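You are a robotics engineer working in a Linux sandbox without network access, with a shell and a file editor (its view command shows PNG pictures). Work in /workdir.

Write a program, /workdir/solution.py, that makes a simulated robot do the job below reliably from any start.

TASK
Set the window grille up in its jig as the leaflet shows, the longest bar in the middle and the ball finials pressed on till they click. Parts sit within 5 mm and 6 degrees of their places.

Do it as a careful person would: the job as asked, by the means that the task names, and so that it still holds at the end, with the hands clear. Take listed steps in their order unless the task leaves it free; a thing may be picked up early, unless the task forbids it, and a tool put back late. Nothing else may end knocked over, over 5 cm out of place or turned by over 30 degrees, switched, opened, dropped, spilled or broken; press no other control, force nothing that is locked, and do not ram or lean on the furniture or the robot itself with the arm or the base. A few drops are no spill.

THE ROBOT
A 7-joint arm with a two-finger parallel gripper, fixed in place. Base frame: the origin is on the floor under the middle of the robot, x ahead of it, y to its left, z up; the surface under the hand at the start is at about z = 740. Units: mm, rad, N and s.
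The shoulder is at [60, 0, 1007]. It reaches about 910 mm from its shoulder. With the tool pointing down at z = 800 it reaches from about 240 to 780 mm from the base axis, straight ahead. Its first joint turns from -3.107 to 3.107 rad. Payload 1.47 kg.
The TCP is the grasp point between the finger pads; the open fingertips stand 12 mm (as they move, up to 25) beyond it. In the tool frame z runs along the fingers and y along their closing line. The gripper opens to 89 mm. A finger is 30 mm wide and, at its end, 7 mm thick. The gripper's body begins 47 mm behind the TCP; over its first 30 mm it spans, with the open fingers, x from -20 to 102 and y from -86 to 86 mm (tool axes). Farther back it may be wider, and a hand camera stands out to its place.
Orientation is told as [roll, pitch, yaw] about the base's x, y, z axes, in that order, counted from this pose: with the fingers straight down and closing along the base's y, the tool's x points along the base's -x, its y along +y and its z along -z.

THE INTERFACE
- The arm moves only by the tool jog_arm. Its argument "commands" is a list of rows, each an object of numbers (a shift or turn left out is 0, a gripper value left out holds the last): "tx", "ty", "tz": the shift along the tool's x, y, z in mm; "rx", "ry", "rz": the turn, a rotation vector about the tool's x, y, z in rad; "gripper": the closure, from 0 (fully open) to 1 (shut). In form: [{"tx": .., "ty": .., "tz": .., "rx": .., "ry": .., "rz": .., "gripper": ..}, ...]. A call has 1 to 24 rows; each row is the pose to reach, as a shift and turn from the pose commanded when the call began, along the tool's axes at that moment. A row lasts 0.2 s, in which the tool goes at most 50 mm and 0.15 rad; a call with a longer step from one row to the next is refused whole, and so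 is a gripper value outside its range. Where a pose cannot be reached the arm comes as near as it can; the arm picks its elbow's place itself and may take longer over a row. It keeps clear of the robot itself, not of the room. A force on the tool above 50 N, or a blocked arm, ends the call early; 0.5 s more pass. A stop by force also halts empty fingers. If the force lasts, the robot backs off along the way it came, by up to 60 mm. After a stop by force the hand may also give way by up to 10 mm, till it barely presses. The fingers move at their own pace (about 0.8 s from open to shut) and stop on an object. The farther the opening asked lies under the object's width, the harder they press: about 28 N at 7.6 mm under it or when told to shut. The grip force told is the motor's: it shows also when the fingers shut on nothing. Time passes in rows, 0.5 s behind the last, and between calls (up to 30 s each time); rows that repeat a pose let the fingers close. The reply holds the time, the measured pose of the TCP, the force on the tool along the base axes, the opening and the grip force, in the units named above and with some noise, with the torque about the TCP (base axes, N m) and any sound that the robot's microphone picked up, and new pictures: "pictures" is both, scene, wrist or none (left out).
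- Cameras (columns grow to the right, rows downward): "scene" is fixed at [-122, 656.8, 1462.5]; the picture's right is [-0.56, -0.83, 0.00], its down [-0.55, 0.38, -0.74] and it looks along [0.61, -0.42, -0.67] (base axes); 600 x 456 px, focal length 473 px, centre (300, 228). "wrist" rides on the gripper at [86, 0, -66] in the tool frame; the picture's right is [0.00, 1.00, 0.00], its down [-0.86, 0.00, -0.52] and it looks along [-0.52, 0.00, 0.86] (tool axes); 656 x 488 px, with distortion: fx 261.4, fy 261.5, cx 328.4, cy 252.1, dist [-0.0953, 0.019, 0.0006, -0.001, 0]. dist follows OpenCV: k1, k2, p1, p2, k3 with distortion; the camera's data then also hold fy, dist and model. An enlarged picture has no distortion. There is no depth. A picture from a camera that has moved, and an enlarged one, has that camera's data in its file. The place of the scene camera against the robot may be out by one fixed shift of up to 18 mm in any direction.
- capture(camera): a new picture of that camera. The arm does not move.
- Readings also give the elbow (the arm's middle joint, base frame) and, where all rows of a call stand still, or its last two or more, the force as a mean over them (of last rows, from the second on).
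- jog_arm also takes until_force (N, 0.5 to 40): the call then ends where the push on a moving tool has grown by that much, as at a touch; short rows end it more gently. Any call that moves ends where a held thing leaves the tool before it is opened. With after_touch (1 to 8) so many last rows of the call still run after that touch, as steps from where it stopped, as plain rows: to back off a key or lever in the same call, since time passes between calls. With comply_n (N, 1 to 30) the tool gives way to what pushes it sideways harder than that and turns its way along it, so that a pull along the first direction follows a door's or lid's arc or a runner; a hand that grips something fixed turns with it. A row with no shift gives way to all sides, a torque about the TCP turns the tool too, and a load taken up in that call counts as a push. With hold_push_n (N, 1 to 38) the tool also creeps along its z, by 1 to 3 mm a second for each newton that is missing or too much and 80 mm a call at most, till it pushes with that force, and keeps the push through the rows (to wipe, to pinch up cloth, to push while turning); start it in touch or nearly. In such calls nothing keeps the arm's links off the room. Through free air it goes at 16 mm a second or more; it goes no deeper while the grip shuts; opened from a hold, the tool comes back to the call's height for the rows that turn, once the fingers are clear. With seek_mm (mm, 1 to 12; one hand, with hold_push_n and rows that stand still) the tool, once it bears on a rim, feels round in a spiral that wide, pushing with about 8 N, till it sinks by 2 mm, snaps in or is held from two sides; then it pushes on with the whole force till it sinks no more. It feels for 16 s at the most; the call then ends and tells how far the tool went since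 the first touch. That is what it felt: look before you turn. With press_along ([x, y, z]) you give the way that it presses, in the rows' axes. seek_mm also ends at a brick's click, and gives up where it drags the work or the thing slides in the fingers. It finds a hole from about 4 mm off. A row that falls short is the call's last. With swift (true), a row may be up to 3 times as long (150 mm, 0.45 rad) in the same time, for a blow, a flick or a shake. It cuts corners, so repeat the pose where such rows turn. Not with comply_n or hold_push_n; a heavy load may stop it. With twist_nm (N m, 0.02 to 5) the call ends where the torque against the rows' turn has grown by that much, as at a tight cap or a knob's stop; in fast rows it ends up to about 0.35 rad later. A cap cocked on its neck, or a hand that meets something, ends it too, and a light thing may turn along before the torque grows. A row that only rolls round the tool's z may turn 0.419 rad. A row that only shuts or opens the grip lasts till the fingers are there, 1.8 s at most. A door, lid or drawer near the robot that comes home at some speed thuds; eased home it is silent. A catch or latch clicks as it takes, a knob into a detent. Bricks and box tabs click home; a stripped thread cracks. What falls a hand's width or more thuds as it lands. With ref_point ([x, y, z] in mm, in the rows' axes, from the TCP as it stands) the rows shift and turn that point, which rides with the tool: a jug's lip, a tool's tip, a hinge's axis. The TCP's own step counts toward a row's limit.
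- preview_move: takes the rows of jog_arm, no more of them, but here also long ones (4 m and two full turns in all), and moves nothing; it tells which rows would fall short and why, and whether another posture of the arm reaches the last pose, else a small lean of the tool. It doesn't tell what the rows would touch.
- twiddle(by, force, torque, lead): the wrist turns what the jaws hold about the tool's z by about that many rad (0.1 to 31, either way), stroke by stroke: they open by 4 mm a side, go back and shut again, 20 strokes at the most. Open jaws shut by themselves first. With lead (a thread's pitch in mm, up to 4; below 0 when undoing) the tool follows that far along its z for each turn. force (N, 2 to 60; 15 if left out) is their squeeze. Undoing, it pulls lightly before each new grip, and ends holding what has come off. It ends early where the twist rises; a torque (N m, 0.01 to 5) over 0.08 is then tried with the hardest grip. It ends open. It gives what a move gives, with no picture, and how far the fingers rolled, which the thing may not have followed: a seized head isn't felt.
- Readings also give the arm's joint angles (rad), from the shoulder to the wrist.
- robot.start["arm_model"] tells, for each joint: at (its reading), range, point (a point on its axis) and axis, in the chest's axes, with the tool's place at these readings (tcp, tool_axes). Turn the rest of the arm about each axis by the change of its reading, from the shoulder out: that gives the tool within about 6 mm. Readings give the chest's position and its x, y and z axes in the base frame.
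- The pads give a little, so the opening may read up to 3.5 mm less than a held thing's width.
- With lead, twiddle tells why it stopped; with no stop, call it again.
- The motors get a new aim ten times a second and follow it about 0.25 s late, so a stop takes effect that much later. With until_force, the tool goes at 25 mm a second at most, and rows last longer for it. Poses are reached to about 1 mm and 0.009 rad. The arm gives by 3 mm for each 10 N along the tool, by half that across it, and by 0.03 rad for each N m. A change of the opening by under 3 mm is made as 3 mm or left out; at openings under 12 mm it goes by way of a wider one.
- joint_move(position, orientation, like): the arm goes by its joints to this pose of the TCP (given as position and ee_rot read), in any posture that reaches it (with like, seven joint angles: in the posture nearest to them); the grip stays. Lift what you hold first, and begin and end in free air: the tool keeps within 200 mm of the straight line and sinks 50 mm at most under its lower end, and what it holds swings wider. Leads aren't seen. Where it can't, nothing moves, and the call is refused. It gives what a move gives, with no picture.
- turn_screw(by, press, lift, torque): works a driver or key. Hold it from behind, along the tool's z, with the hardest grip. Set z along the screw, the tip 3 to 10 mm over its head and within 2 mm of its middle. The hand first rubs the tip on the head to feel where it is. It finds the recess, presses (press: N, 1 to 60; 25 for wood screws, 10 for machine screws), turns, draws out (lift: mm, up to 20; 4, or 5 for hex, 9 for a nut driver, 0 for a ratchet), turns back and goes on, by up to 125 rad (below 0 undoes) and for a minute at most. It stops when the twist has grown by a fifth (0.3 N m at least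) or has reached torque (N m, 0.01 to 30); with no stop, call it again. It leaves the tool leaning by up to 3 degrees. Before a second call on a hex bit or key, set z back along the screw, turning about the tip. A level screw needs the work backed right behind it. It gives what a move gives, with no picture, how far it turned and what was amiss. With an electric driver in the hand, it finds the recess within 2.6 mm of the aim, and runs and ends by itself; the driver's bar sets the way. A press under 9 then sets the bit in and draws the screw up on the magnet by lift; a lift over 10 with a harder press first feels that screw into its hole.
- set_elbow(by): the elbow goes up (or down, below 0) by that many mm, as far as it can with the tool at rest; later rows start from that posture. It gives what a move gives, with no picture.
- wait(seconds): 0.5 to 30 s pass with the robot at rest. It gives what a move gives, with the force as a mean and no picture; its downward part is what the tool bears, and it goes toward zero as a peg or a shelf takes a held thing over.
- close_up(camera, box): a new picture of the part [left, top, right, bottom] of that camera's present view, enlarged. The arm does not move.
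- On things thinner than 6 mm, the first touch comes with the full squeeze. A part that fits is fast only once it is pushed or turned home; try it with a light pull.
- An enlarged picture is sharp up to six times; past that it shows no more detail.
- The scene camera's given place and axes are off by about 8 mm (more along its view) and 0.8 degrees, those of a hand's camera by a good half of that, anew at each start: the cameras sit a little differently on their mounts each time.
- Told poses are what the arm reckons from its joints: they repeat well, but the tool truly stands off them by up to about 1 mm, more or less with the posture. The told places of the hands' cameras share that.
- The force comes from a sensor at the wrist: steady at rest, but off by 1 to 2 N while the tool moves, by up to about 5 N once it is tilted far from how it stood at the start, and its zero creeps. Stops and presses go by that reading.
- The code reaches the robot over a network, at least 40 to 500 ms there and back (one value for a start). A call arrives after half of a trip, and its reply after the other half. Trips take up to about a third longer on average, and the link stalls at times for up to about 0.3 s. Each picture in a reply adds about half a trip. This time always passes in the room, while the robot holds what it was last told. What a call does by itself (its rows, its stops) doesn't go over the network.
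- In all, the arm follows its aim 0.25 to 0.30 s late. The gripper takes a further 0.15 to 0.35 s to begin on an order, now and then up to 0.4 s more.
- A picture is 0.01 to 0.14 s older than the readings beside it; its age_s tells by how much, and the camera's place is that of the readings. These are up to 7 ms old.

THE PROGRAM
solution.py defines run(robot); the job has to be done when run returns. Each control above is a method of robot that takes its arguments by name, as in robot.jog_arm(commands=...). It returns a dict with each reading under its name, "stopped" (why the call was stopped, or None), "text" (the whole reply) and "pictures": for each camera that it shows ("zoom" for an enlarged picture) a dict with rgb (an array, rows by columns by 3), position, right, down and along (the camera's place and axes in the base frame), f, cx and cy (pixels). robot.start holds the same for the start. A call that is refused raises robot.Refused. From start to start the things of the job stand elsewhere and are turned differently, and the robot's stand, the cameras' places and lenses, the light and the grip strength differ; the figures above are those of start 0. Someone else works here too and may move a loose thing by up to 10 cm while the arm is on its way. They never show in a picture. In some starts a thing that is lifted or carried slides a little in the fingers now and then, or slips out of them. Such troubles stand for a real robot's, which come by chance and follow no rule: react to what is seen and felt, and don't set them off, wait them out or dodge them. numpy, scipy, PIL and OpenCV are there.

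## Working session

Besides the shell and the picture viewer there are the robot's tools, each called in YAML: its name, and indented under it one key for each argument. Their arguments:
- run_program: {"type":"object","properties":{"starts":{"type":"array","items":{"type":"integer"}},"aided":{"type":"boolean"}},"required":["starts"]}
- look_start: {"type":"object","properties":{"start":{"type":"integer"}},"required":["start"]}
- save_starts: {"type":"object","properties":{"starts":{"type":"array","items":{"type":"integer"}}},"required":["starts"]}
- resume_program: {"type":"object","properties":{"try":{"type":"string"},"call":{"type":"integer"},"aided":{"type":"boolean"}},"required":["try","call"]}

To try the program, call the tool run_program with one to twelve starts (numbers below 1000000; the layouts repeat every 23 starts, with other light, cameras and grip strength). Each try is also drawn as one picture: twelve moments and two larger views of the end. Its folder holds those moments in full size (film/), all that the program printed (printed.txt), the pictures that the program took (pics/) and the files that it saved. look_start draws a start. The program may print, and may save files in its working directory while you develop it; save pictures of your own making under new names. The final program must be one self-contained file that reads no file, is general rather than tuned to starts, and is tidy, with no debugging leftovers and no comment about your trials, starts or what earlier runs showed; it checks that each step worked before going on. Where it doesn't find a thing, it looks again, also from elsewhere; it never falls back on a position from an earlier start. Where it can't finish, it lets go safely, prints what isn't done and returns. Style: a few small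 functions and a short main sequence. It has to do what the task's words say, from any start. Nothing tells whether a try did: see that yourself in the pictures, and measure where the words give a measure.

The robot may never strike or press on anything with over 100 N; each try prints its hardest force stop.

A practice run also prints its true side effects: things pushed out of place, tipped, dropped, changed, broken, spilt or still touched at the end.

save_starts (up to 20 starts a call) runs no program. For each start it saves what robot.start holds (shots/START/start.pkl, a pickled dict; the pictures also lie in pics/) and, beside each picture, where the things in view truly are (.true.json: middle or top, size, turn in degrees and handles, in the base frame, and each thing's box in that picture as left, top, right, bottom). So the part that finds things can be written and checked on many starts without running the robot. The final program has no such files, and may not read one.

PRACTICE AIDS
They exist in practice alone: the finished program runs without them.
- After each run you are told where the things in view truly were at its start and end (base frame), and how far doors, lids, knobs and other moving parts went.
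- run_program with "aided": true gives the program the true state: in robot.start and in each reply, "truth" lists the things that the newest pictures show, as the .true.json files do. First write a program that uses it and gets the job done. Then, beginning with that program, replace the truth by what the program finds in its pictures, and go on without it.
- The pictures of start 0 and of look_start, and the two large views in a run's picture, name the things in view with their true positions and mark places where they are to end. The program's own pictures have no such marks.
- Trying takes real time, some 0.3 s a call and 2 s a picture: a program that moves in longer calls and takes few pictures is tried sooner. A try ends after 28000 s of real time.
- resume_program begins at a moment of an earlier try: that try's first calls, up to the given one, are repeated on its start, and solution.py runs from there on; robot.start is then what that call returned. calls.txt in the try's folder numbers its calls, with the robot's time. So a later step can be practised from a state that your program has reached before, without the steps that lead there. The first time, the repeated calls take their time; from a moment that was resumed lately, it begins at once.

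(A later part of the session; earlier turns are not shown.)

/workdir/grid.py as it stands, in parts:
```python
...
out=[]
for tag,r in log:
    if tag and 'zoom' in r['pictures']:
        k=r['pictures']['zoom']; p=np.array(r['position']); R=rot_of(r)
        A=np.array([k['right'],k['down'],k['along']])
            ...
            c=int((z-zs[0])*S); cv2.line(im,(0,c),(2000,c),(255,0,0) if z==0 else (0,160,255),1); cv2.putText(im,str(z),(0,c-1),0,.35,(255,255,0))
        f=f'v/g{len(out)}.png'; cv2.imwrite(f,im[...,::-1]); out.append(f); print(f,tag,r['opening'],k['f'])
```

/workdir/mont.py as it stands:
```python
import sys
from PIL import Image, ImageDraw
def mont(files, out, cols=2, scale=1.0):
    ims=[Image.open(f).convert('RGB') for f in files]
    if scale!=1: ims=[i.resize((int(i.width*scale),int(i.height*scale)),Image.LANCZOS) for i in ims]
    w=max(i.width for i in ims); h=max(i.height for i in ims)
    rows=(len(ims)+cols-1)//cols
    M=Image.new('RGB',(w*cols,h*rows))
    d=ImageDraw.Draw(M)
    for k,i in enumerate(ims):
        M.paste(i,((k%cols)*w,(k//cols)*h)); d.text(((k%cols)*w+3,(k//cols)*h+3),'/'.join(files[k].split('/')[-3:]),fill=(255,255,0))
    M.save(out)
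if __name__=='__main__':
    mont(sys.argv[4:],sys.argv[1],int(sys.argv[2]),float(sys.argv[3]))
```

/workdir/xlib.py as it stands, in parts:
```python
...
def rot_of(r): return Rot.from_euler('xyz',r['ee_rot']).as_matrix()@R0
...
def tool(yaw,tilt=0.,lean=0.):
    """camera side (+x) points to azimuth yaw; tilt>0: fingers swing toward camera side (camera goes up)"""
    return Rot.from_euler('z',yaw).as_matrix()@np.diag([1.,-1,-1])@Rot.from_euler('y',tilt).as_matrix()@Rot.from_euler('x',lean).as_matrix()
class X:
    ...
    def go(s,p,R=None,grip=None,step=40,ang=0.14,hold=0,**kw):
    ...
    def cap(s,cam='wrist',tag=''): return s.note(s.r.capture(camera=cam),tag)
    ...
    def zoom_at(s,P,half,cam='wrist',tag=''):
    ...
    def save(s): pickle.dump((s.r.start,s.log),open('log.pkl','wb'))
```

View /workdir/v/a.png

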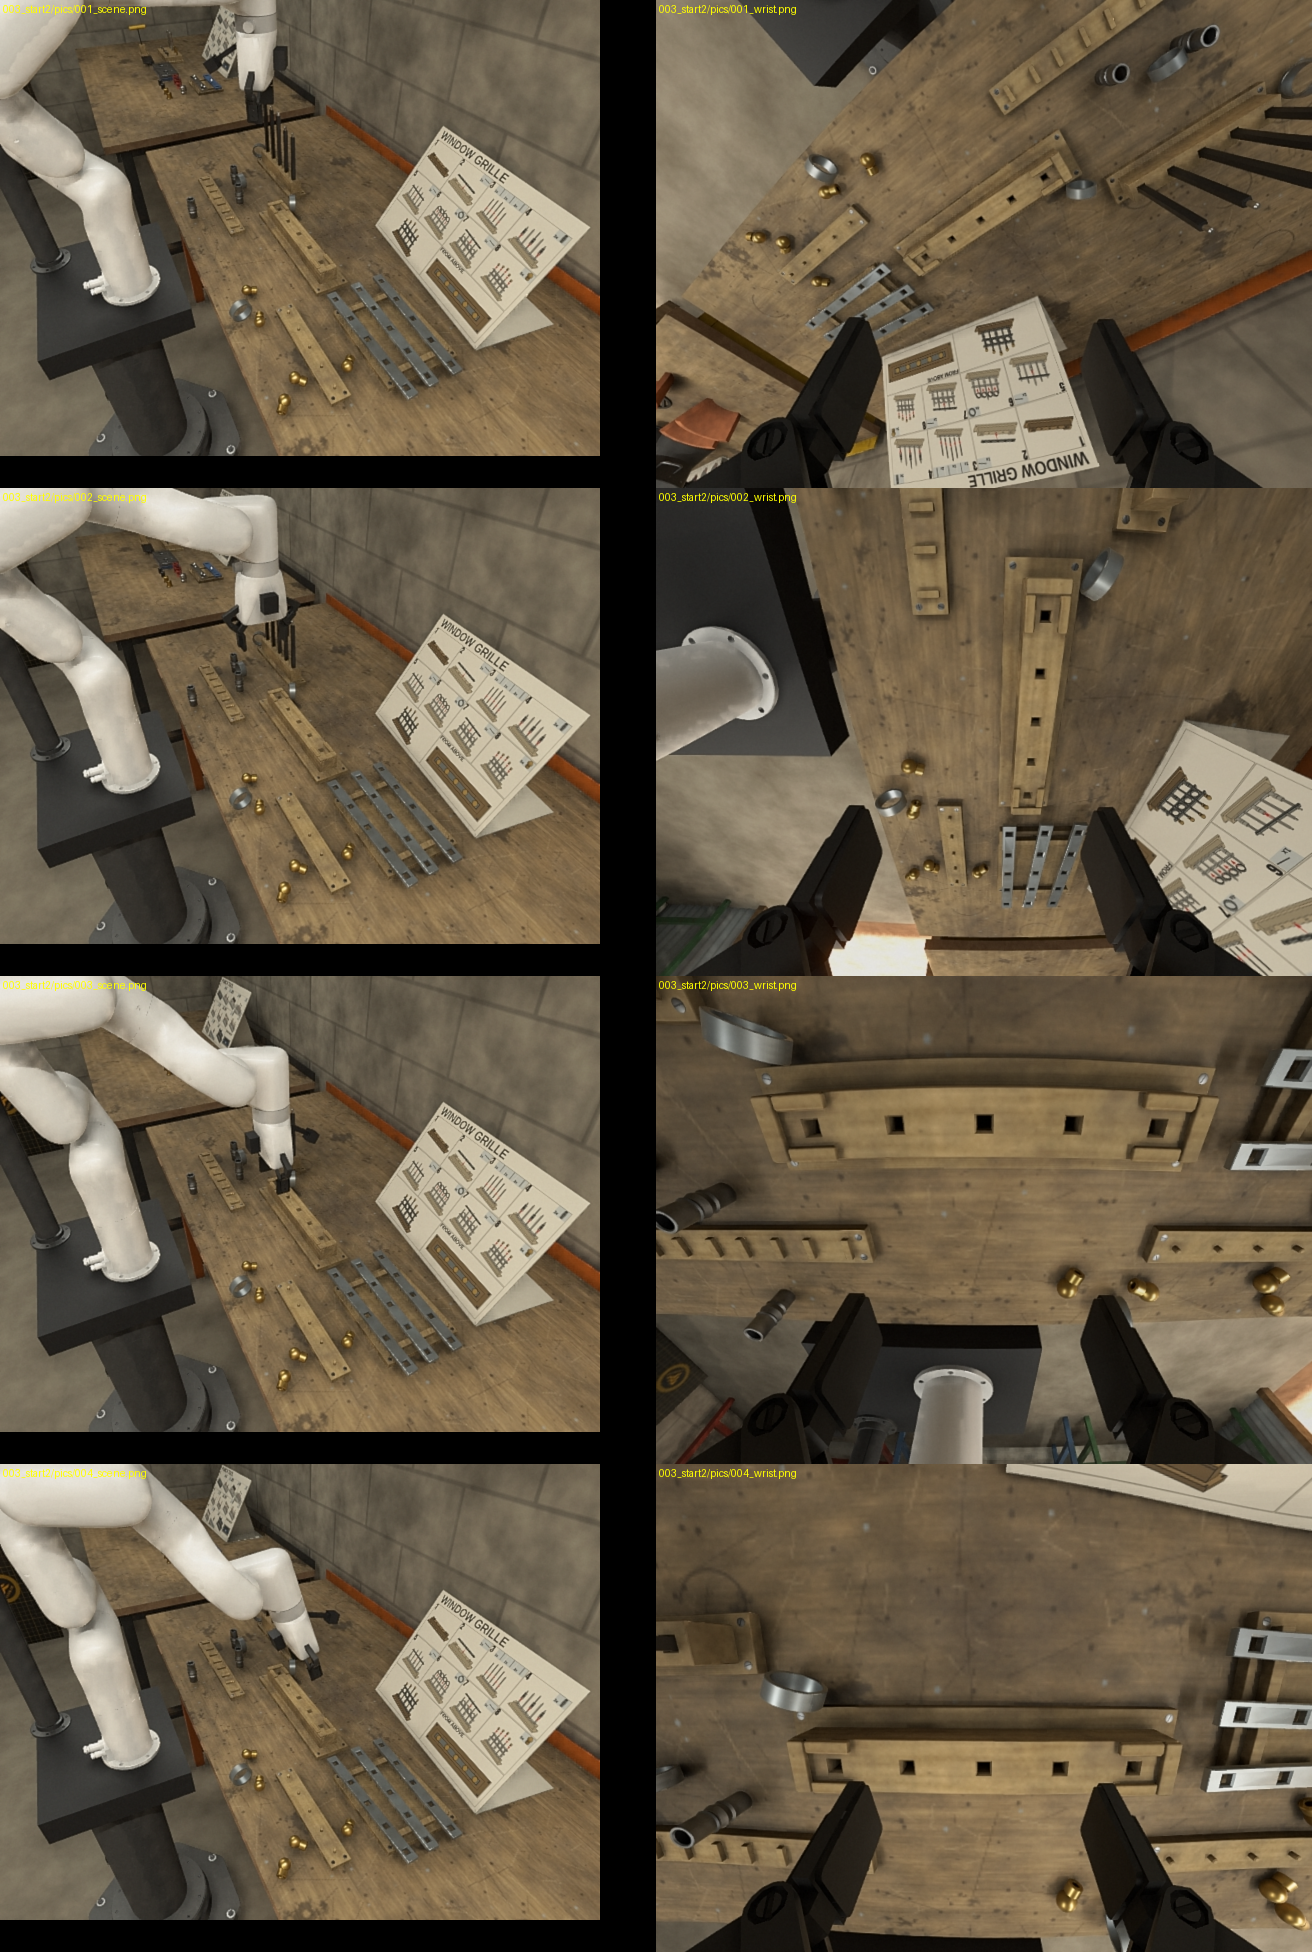

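View /workdir/v/b.png

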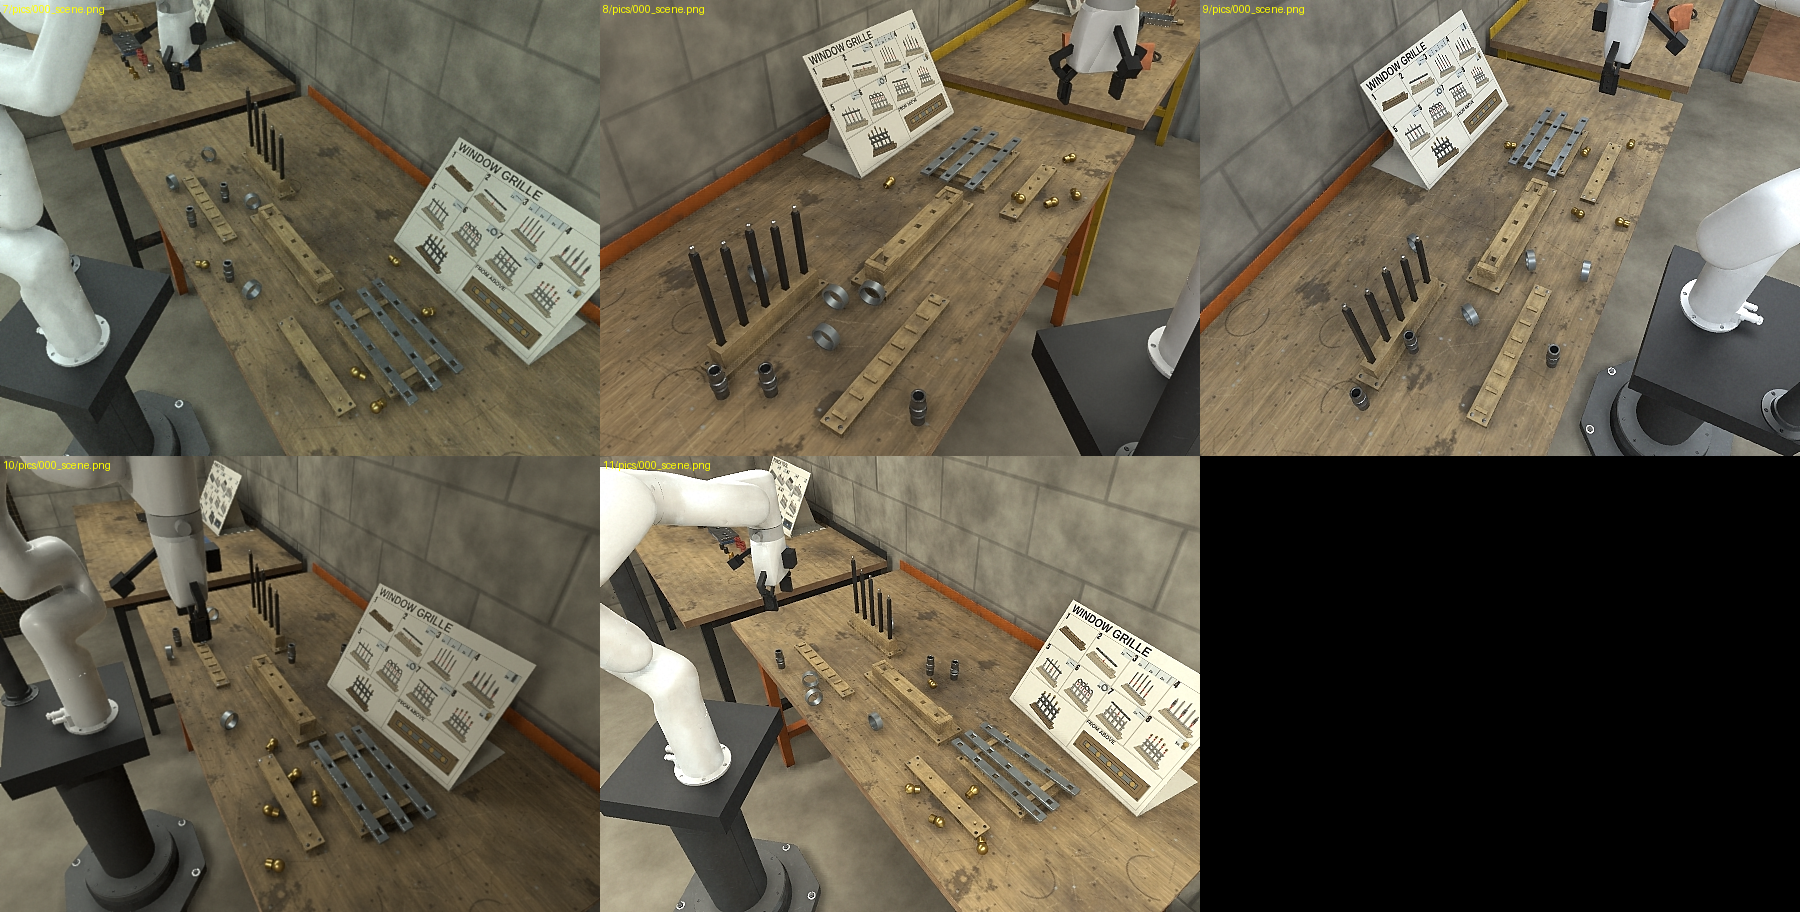

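```bash
cd /workdir; python3 - <<'EOF'
s=open('grid.py').read()
s=s.replace("for tag,r in log:\n","for tag,r in log:\n    if 'position' in r: L=r\n").replace("np.array(r['position']); R=rot_of(r)","np.array(L['position']); R=rot_of(L)").replace("r['opening']","L['opening']")
open('grid.py','w').write(s)
EOF
rm v/*.png; python3 grid.py && python3 mont.py v/a.png 3 1 v/g0.png v/g5.png v/g7.png &&  python3 mont.py v/b.png 2 1 v/g1.png v/g4.png v/g8.png v/g9.png v/g10.png v/g11.png
```

```text
v/g0.png side 88.7 986.3
v/g1.png side 88.7 2141.3
v/g2.png side 44.5 2141.3
v/g3.png side 22.4 2141.3
v/g4.png side 0.0 2141.3
v/g5.png camside 88.7 986.3
v/g6.png camside 88.7 2141.3
v/g7.png back 88.7 986.3
v/g8.png back 88.7 2141.3
v/g9.png back 44.9 2141.3
v/g10.png back 22.1 2141.3
v/g11.png back 0.0 2141.3
```

View /workdir/v/a.png

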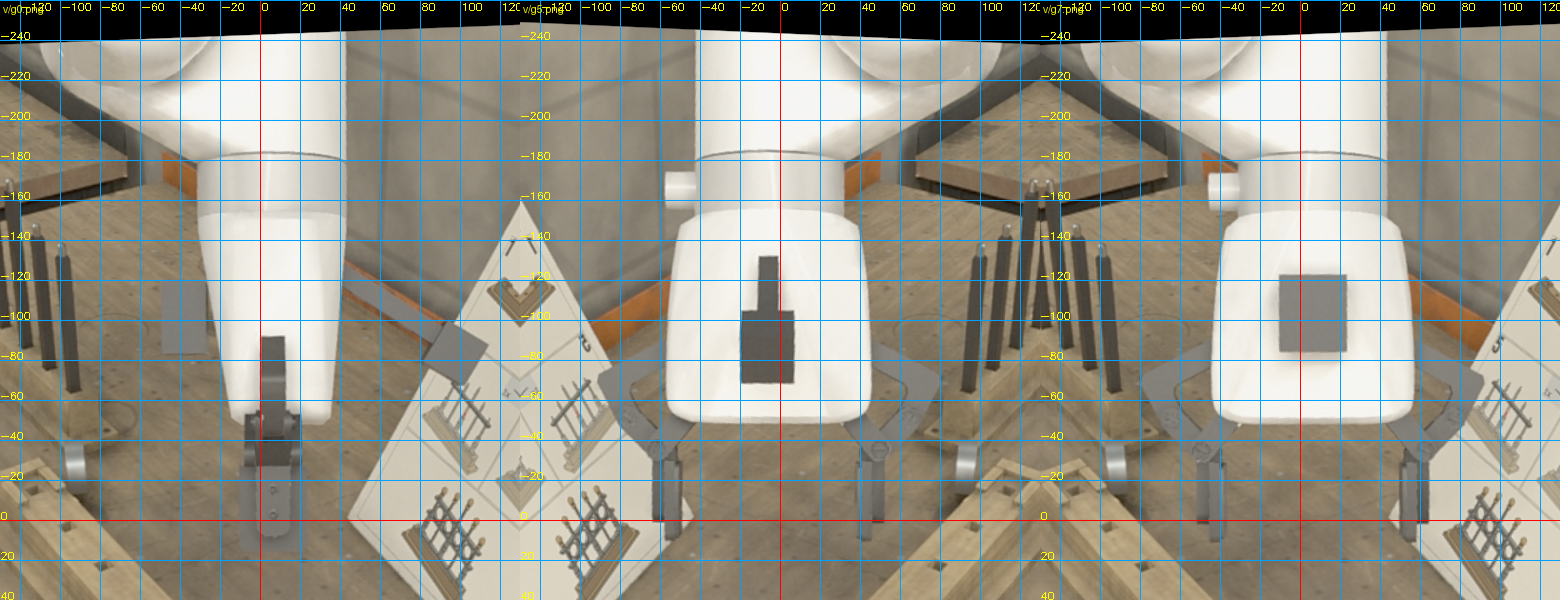

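View /workdir/v/b.png

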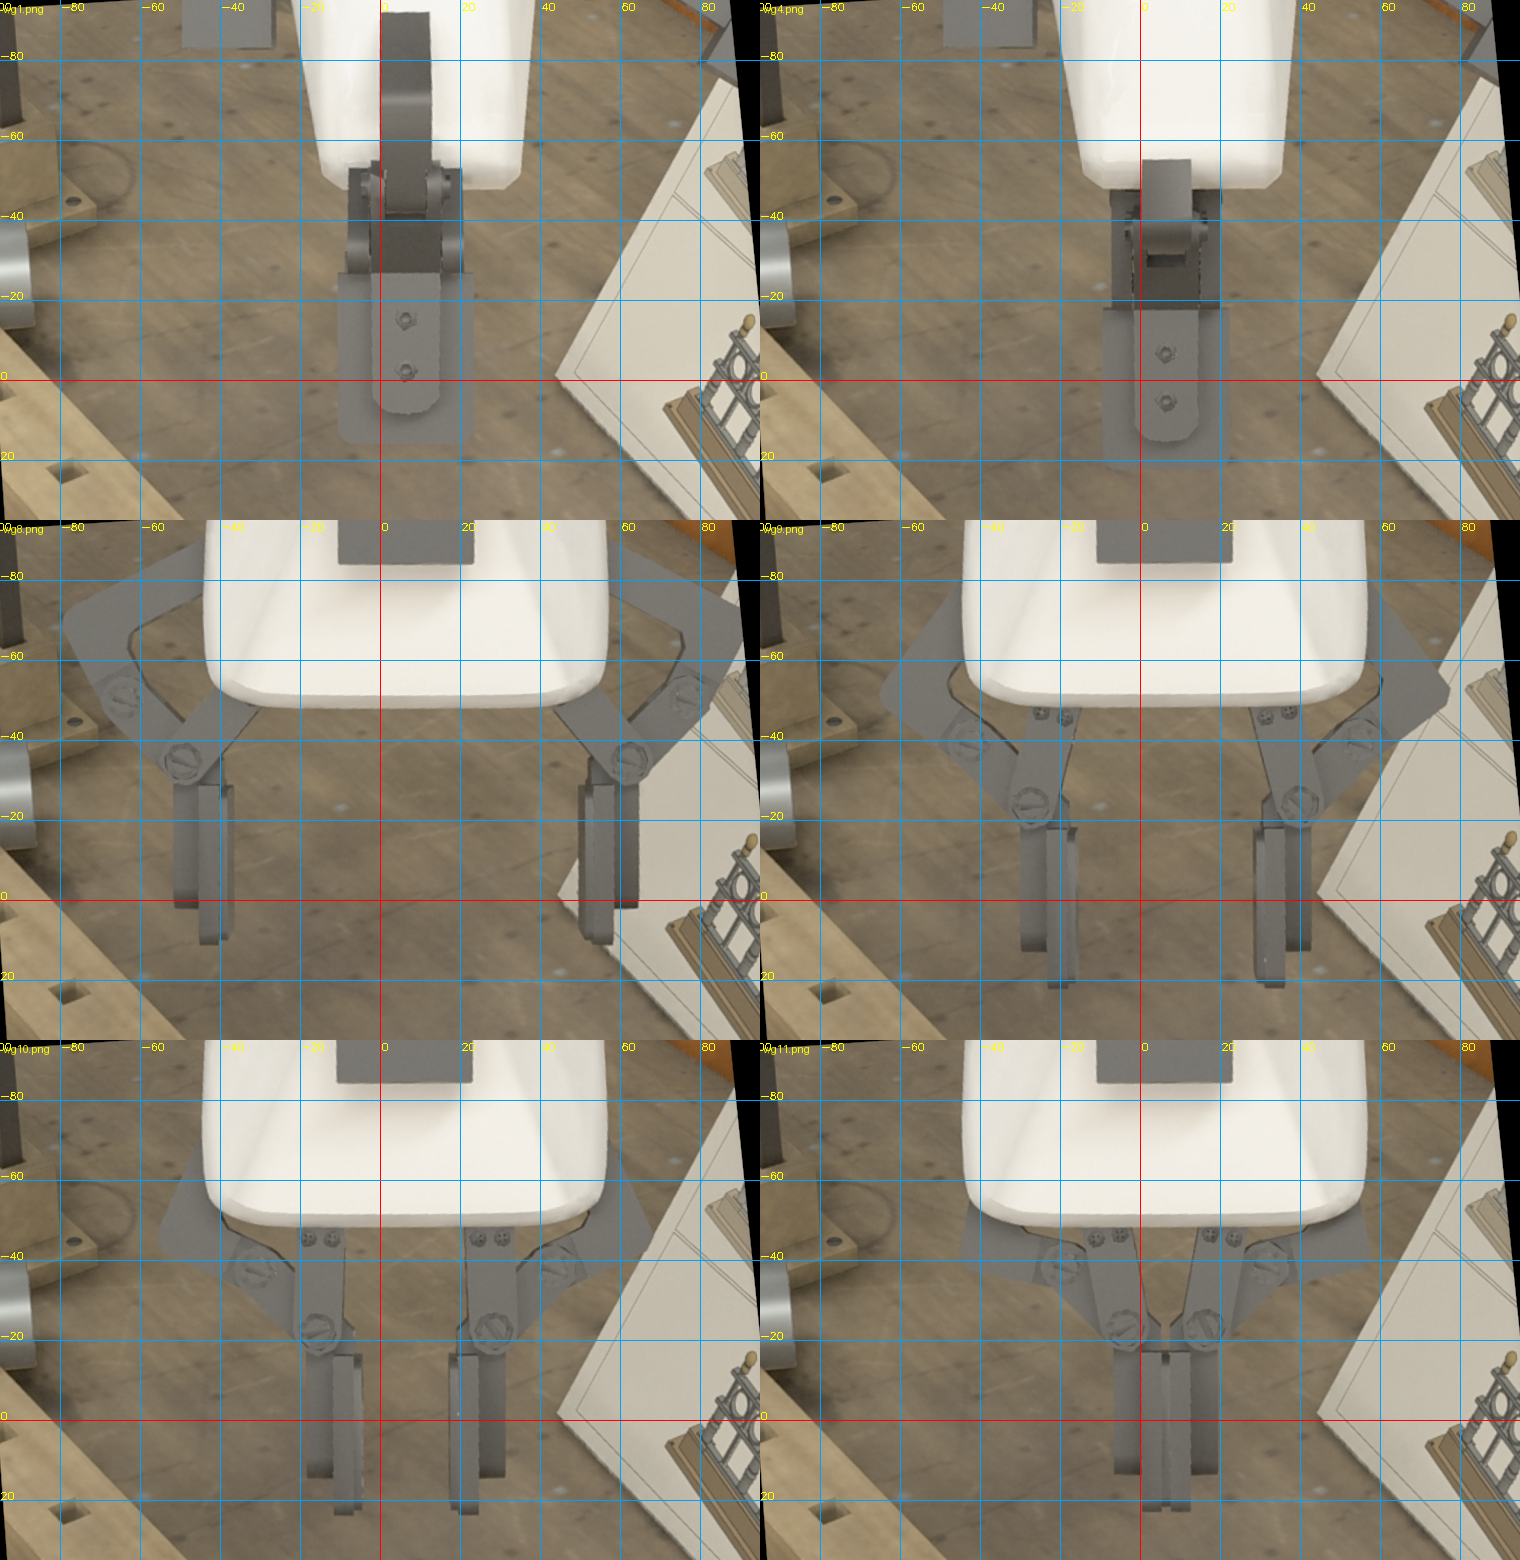

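View /workdir/runs/004_start2/pics/033_zoom.png

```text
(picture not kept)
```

```bash
cd /workdir; cat >> xlib.py <<'EOF'
    def view(s,P,yaw,tilt,dist,half=None,tag='v',**kw):
        """camera looks at P from dist; tilt is tool tilt"""
        R=tool(yaw,tilt); a=R@np.array([-.517,0,.856]); p=np.array(P)-a*dist-R@np.array([86,0,-66.])
        s.go(p,R,hold=2,**kw)
        s.cap('wrist',tag)
        if half: s.zoom_at(P,half,'wrist',tag)
EOF
cat > e3.py <<'EOF'
def run(robot):
    x=X(robot)
    x.go([400,0,1100],tool(np.pi*0.5))
    J=np.array([460,-50,780.])
    x.view(J,1.5,0.3,330,150)
    x.view(J,0.7,0.0,300,150)
    x.view(J,0,0.54,280,170)
    x.view(J,0,0.0,280,170)
    x.view(J,-0.8,0.0,300,150)
    x.view(J,-1.57,0.3,330,150)
    x.view(J+[0,-120,0],-1.57,0.2,220,55)
    x.view(J+[0,-120,0],0,0.54,220,55)
    x.view(J+[0,-120,0],0,-0.3,220,55)
    x.view([470,-330,770],0,0.54,220,55)
    x.view([470,-330,770],0,-0.3,300,180)
    x.view([500,-380,770],-0.5,0.4,330,170)
    x.view([330,-330,750],0,0.3,260,150)
    x.view([330,-330,750],-1.0,0.0,260,150)
    x.view([291,-143,750],1.5,-0.2,200,40)
    x.view([291,-143,750],0,0.2,200,40)
    x.view([251,-202,763],0,0.2,200,55)
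    x.view([258,197,780],0,0.2,260,55)
    x.view([330,230,750],0,0.54,330,170)
    x.view([330,230,750],1.0,0.2,330,170)
    x.go([330,230,1100],tool(0.3,0.5))
    x.view([555,270,880],0,1.6,360,200)
    x.zoom_at([555,179,925],40)
    x.zoom_at([555,179,780],60)
    x.save()
EOF
cat xlib.py e3.py > solution.py
```

```text
(no output)
```

run_program:
  starts: [2]

```text
start 2: the program ran to its end; ended at 83 s after 67 calls; force stops 0; side effects: none; picture: runs/005_start2/film.png
truly, at the start (base frame, mm): punched rail middle [443.0, -383.0, 766.0], turned -88.0 degrees; punched rail middle [497.0, -381.0, 766.0], turned -92.0 degrees; punched rail middle [552.0, -381.0, 766.0], turned -92.0 degrees; short square bar middle [555.0, 179.0, 844.0], turned -90.0 degrees; medium square bar middle [555.0, 323.0, 857.0], turned -90.0 degrees; long square bar middle [555.0, 371.0, 869.0], turned -90.0 degrees; medium square bar middle [555.0, 275.0, 857.0], turned -90.0 degrees; short square bar middle [555.0, 227.0, 844.0], turned -90.0 degrees; knuckled sleeve middle [396.0, 206.0, 770.0], turned -97.0 degrees; knuckled sleeve middle [419.0, 312.0, 770.0], turned -104.0 degrees; knuckled sleeve middle [258.0, 197.0, 770.0], turned 114.0 degrees; scroll ring middle [516.0, 105.0, 763.0], turned -115.0 degrees; scroll ring middle [552.0, 438.0, 763.0], turned 150.0 degrees; scroll ring middle [427.0, 279.0, 763.0], turned 98.0 degrees; scroll ring middle [251.0, -202.0, 763.0], turned -170.0 degrees; ball finial middle [291.0, -143.0, 750.0], turned -92.0 degrees
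truly, at the end (base frame, mm): punched rail middle [443.0, -383.0, 766.0], turned -88.0 degrees; punched rail middle [497.0, -381.0, 766.0], turned -92.0 degrees; punched rail middle [552.0, -381.0, 766.0], turned -92.0 degrees; short square bar middle [555.0, 179.0, 844.0], turned -90.0 degrees; medium square bar middle [555.0, 323.0, 857.0], turned -90.0 degrees; long square bar middle [555.0, 371.0, 869.0], turned -90.0 degrees; medium square bar middle [555.0, 275.0, 857.0], turned -90.0 degrees; short square bar middle [555.0, 227.0, 844.0], turned -90.0 degrees; knuckled sleeve middle [396.0, 206.0, 770.0], turned -97.0 degrees; knuckled sleeve middle [419.0, 312.0, 770.0], turned -104.0 degrees; knuckled sleeve middle [258.0, 197.0, 770.0], turned 114.0 degrees; scroll ring middle [516.0, 105.0, 763.0], turned -115.0 degrees; scroll ring middle [552.0, 438.0, 763.0], turned 150.0 degrees; scroll ring middle [427.0, 279.0, 763.0], turned 98.0 degrees; scroll ring middle [251.0, -202.0, 763.0], turned -170.0 degrees; ball finial middle [291.0, -143.0, 750.0], turned -92.0 degrees
0.04, 0.03, -0.01] op 88.7 0.1 t 53.3 None mean force: [0.09, 0.17, -0.42]|joints allow a turn about the tool's z of: [3.665, -2.967]
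go [ 293.7 -105.1  849.6] err [-0.9  0.2 -0.2] 0.0044 q [2.227, 0.803, -2.374, 2.965, 0.457, 0.82, -2.122] F [0.0, 0.3, -0.2] M [-0.05, 0.02, 0.0] op 88.7 0.0 t 59.3 None mean force: [-0.04, 0.48, -0.29]|joints allow a turn about the tool's z of: [0.349, 0.0]
go [ 287.2 -143.   856.6] err [-0.4  1.   0. ] 0.0046 q [1.897, 0.862, -2.423, 2.971, 0.864, 0.916, -1.239] F [0.0, 0.4, -0.4] M [-0.05, 0.0, -0.01] op 88.7 0.1 t 64.1 None mean force: [-0.01, 0.52, -0.35]|joints allow a turn about the tool's z of: [4.538, -2.094]
go [ 247.2 -202.   869.6] err [-0.8  0.6  0.5] 0.003 q [1.707, 0.761, -2.583, 2.915, 0.707, 0.915, -1.429] F [-0.5, 0.6, -0.2] M [-0.09, -0.07, -0.01] op 88.7 0.1 t 66.9 None mean force: [-0.78, 0.08, -0.07]|joints allow a turn about the tool's z of: [4.887, -1.92]
go [274.4 197.  943.1] err [  -8.4 -117.1  -21.8] 0.0056 q [2.126, 2.061, -2.361, 2.875, 1.068, 2.086, -0.688] F [0.0, 0.1, -0.6] M [-0.02, -0.03, 0.0] op 88.7 0.0 t 70.8 None out of reach, approached as far as the arm can: row 8 (row 8: the arm would meet the robot's body; short by 9.0 mm and 0.0 rad)|joints allow a turn about the tool's z of: [3.665, 0.0]
go [291.3 230.  979.2] err [ -24.9 -148.9  -57.6] 0.341 q [2.126, 2.058, -2.361, 2.875, 1.07, 2.086, -0.686] F [-0.3, 0.2, -0.6] M [-0.04, -0.06, -0.01] op 88.7 0.2 t 72.9 None out of reach, approached as far as the arm can: row 1 (row 1: the arm would meet the robot's body; short by 31.0 mm and 0.07 rad)|joints allow a turn about the tool's z of: [3.665, 0.0]
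go [351.6 263.6 979. ] err [-0.6 -0.1  1.3] 0.0022 q [2.019, 1.665, -2.246, 2.32, 1.367, 2.068, -1.278] F [-0.4, 0.1, -0.2] M [-0.01, -0.06, -0.01] op 88.7 0.0 t 76.9 None mean force: [-0.27, 0.56, -0.11]|joints allow a turn about the tool's z of: [4.363, -1.047]
go [ 330.  230. 1100.] err [-1.1 -0.9  1.6] 0.0089 q [2.028, 1.74, -2.611, 2.351, 1.227, 2.0, -0.613] F [-0.3, 1.0, -0.3] M [-0.12, -0.07, -0.08] op 88.7 0.1 t 80.0 None joints allow a turn about the tool's z of: [3.665, -0.175]
go [310. 270. 973.] err [ 16.  -33.4 106.2] 0.9383 q [2.065, 2.028, -2.628, 2.532, 1.365, 1.943, -0.501] F [-0.3, 1.2, -0.6] M [-0.13, -0.09, -0.12] op 88.7 0.0 t 81.3 None out of reach, approached as far as the arm can: row 2 (row 2: the arm would meet the robot's body; short by 7.0 mm and 0.052 rad)|joints allow a turn about the tool's z of: [3.491, 0.0]
```

```bash
cd /workdir; cut -c1-150 runs/005_start2/printed.txt | head -20; ls runs/005_start2/pics/*zoom.png; python3 mont.py v/a.png 3 1 $(ls runs/005_start2/pics/*zoom.png | sed -n '3,4p;7,13p'); python3 mont.py v/b.png 3 1 $(ls runs/005_start2/pics/*zoom.png | sed -n '15,20p')
```

```text
go [ 400.    0. 1100.] err [-0.2 -0.8 -0.6] 0.0075 q [0.276, -0.471, -0.211, 2.098, -0.089, 1.508, -1.478] F [0.1, 0.1, -0.3] M [-0.03, 0.01, 0.0] op 
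go [ 461.2  -33.2 1011.8] err [-0.1 -0.  -0.2] 0.0054 q [0.274, -0.251, -0.469, 2.164, 0.194, 1.243, -1.742] F [-0.4, 0.4, 0.1] M [-0.06, -0.06, -0.03
go [512.9  -5.5 970.8] err [ 0.   0.5 -0.4] 0.0026 q [0.25, -0.058, -0.257, 2.093, -0.016, 1.105, -0.7] F [0.0, 0.1, -0.3] M [-0.02, 0.0, -0.01] op 88
go [421.1 -50.  959.2] err [ 0.1  0.4 -0.6] 0.0019 q [-0.012, -0.724, -0.178, 2.89, -0.063, 0.435, -0.131] F [0.0, 1.0, -0.6] M [-0.13, -0.04, -0.07] 
go [518.8 -50.  953.7] err [ 0.1  0.5 -0.1] 0.0006 q [0.052, -0.012, -0.159, 2.094, -0.003, 1.059, -0.106] F [-0.1, 0.3, -0.4] M [-0.04, -0.01, 0.0] o
go [508.1 -99.6 970.8] err [-0.7  0.4  0.2] 0.0023 q [-0.014, -0.04, -0.201, 2.075, -0.009, 1.105, 0.59] F [0.1, 0.2, -0.3] M [-0.02, 0.02, 0.0] op 88
go [ 460.   -66.9 1011.8] err [-0.4  0.3 -0.1] 0.0053 q [-0.024, -0.258, 0.016, 2.206, -0.316, 1.204, 1.679] F [0.3, 0.5, -0.6] M [-0.1, 0.05, -0.01] 
go [ 460.  -172.9  905.4] err [-0.9 -0.   0. ] 0.0034 q [-0.148, -0.08, -0.182, 2.34, -0.278, 0.833, 1.424] F [0.1, 0.4, -0.5] M [-0.06, 0.02, -0.01] 
go [ 420.9 -170.   899.2] err [-0.5  0.2 -0.2] 0.0043 q [0.264, -0.531, -0.911, 2.817, -0.386, 0.239, -0.311] F [0.1, 0.9, -0.9] M [-0.12, -0.05, -0.0
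go [ 522.6 -170.   888.7] err [-0.4  0.6 -0.1] 0.0022 q [0.412, 0.531, -0.871, 1.742, 0.278, 1.335, -0.545] F [0.2, 0.1, 0.2] M [-0.02, 0.03, 0.01] op
go [ 430.9 -330.   889.2] err [-0.6 -0.2  0.2] 0.0027 q [0.211, 0.058, -1.031, 2.36, 0.92, 0.55, -1.566] F [-0.1, 1.0, -0.7] M [-0.13, -0.06, -0.07] o
go [ 592.4 -330.   931.9] err [-0.4  0.  -0.8] 0.0019 q [-0.213, 1.049, -0.827, 0.698, 0.494, 1.799, -0.731] F [0.0, -0.1, 0.3] M [0.01, -0.02, 0.0] o
go [ 494.4 -376.9 1002.3] err [-0.4  0.7 -0.2] 0.0024 q [0.51, 0.265, -1.337, 1.972, 0.529, 0.773, -0.593] F [0.1, 0.8, -0.7] M [-0.13, -0.03, -0.04] 
go [ 330.  -330.   913.9] err [-0.3  0.7  0.3] 0.0038 q [1.15, 0.314, -2.171, 2.423, 0.703, 0.867, -1.482] F [-0.1, 0.5, -0.6] M [-0.08, -0.04, -0.03]
go [ 356.2 -370.7  906.6] err [-0.1  0.4 -0.1] 0.0047 q [0.386, 0.361, -1.372, 2.105, 0.422, 1.009, -0.208] F [0.2, 0.2, -0.2] M [-0.04, 0.03, -0.01] 
go [ 293.7 -105.1  849.6] err [-0.9  0.2 -0.2] 0.0044 q [2.227, 0.803, -2.374, 2.965, 0.457, 0.82, -2.122] F [0.0, 0.3, -0.2] M [-0.05, 0.02, 0.0] op 
go [ 287.2 -143.   856.6] err [-0.4  1.   0. ] 0.0046 q [1.897, 0.862, -2.423, 2.971, 0.864, 0.916, -1.239] F [0.0, 0.4, -0.4] M [-0.05, 0.0, -0.01] o
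go [ 247.2 -202.   869.6] err [-0.8  0.6  0.5] 0.003 q [1.707, 0.761, -2.583, 2.915, 0.707, 0.915, -1.429] F [-0.5, 0.6, -0.2] M [-0.09, -0.07, -0.01]
go [274.4 197.  943.1] err [  -8.4 -117.1  -21.8] 0.0056 q [2.126, 2.061, -2.361, 2.875, 1.068, 2.086, -0.688] F [0.0, 0.1, -0.6] M [-0.02, -0.03, 0.0
go [291.3 230.  979.2] err [ -24.9 -148.9  -57.6] 0.341 q [2.126, 2.058, -2.361, 2.875, 1.07, 2.086, -0.686] F [-0.3, 0.2, -0.6] M [-0.04, -0.06, -0.0
runs/005_start2/pics/005_zoom.png
runs/005_start2/pics/008_zoom.png
runs/005_start2/pics/012_zoom.png
runs/005_start2/pics/015_zoom.png
runs/005_start2/pics/019_zoom.png
runs/005_start2/pics/022_zoom.png
runs/005_start2/pics/026_zoom.png
runs/005_start2/pics/030_zoom.png
runs/005_start2/pics/033_zoom.png
runs/005_start2/pics/037_zoom.png
runs/005_start2/pics/040_zoom.png
runs/005_start2/pics/044_zoom.png
runs/005_start2/pics/047_zoom.png
runs/005_start2/pics/051_zoom.png
runs/005_start2/pics/055_zoom.png
runs/005_start2/pics/059_zoom.png
runs/005_start2/pics/062_zoom.png
runs/005_start2/pics/066_zoom.png
runs/005_start2/pics/069_zoom.png
runs/005_start2/pics/073_zoom.png
runs/005_start2/pics/077_zoom.png
runs/005_start2/pics/079_zoom.png
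runs/005_start2/pics/080_zoom.png
```

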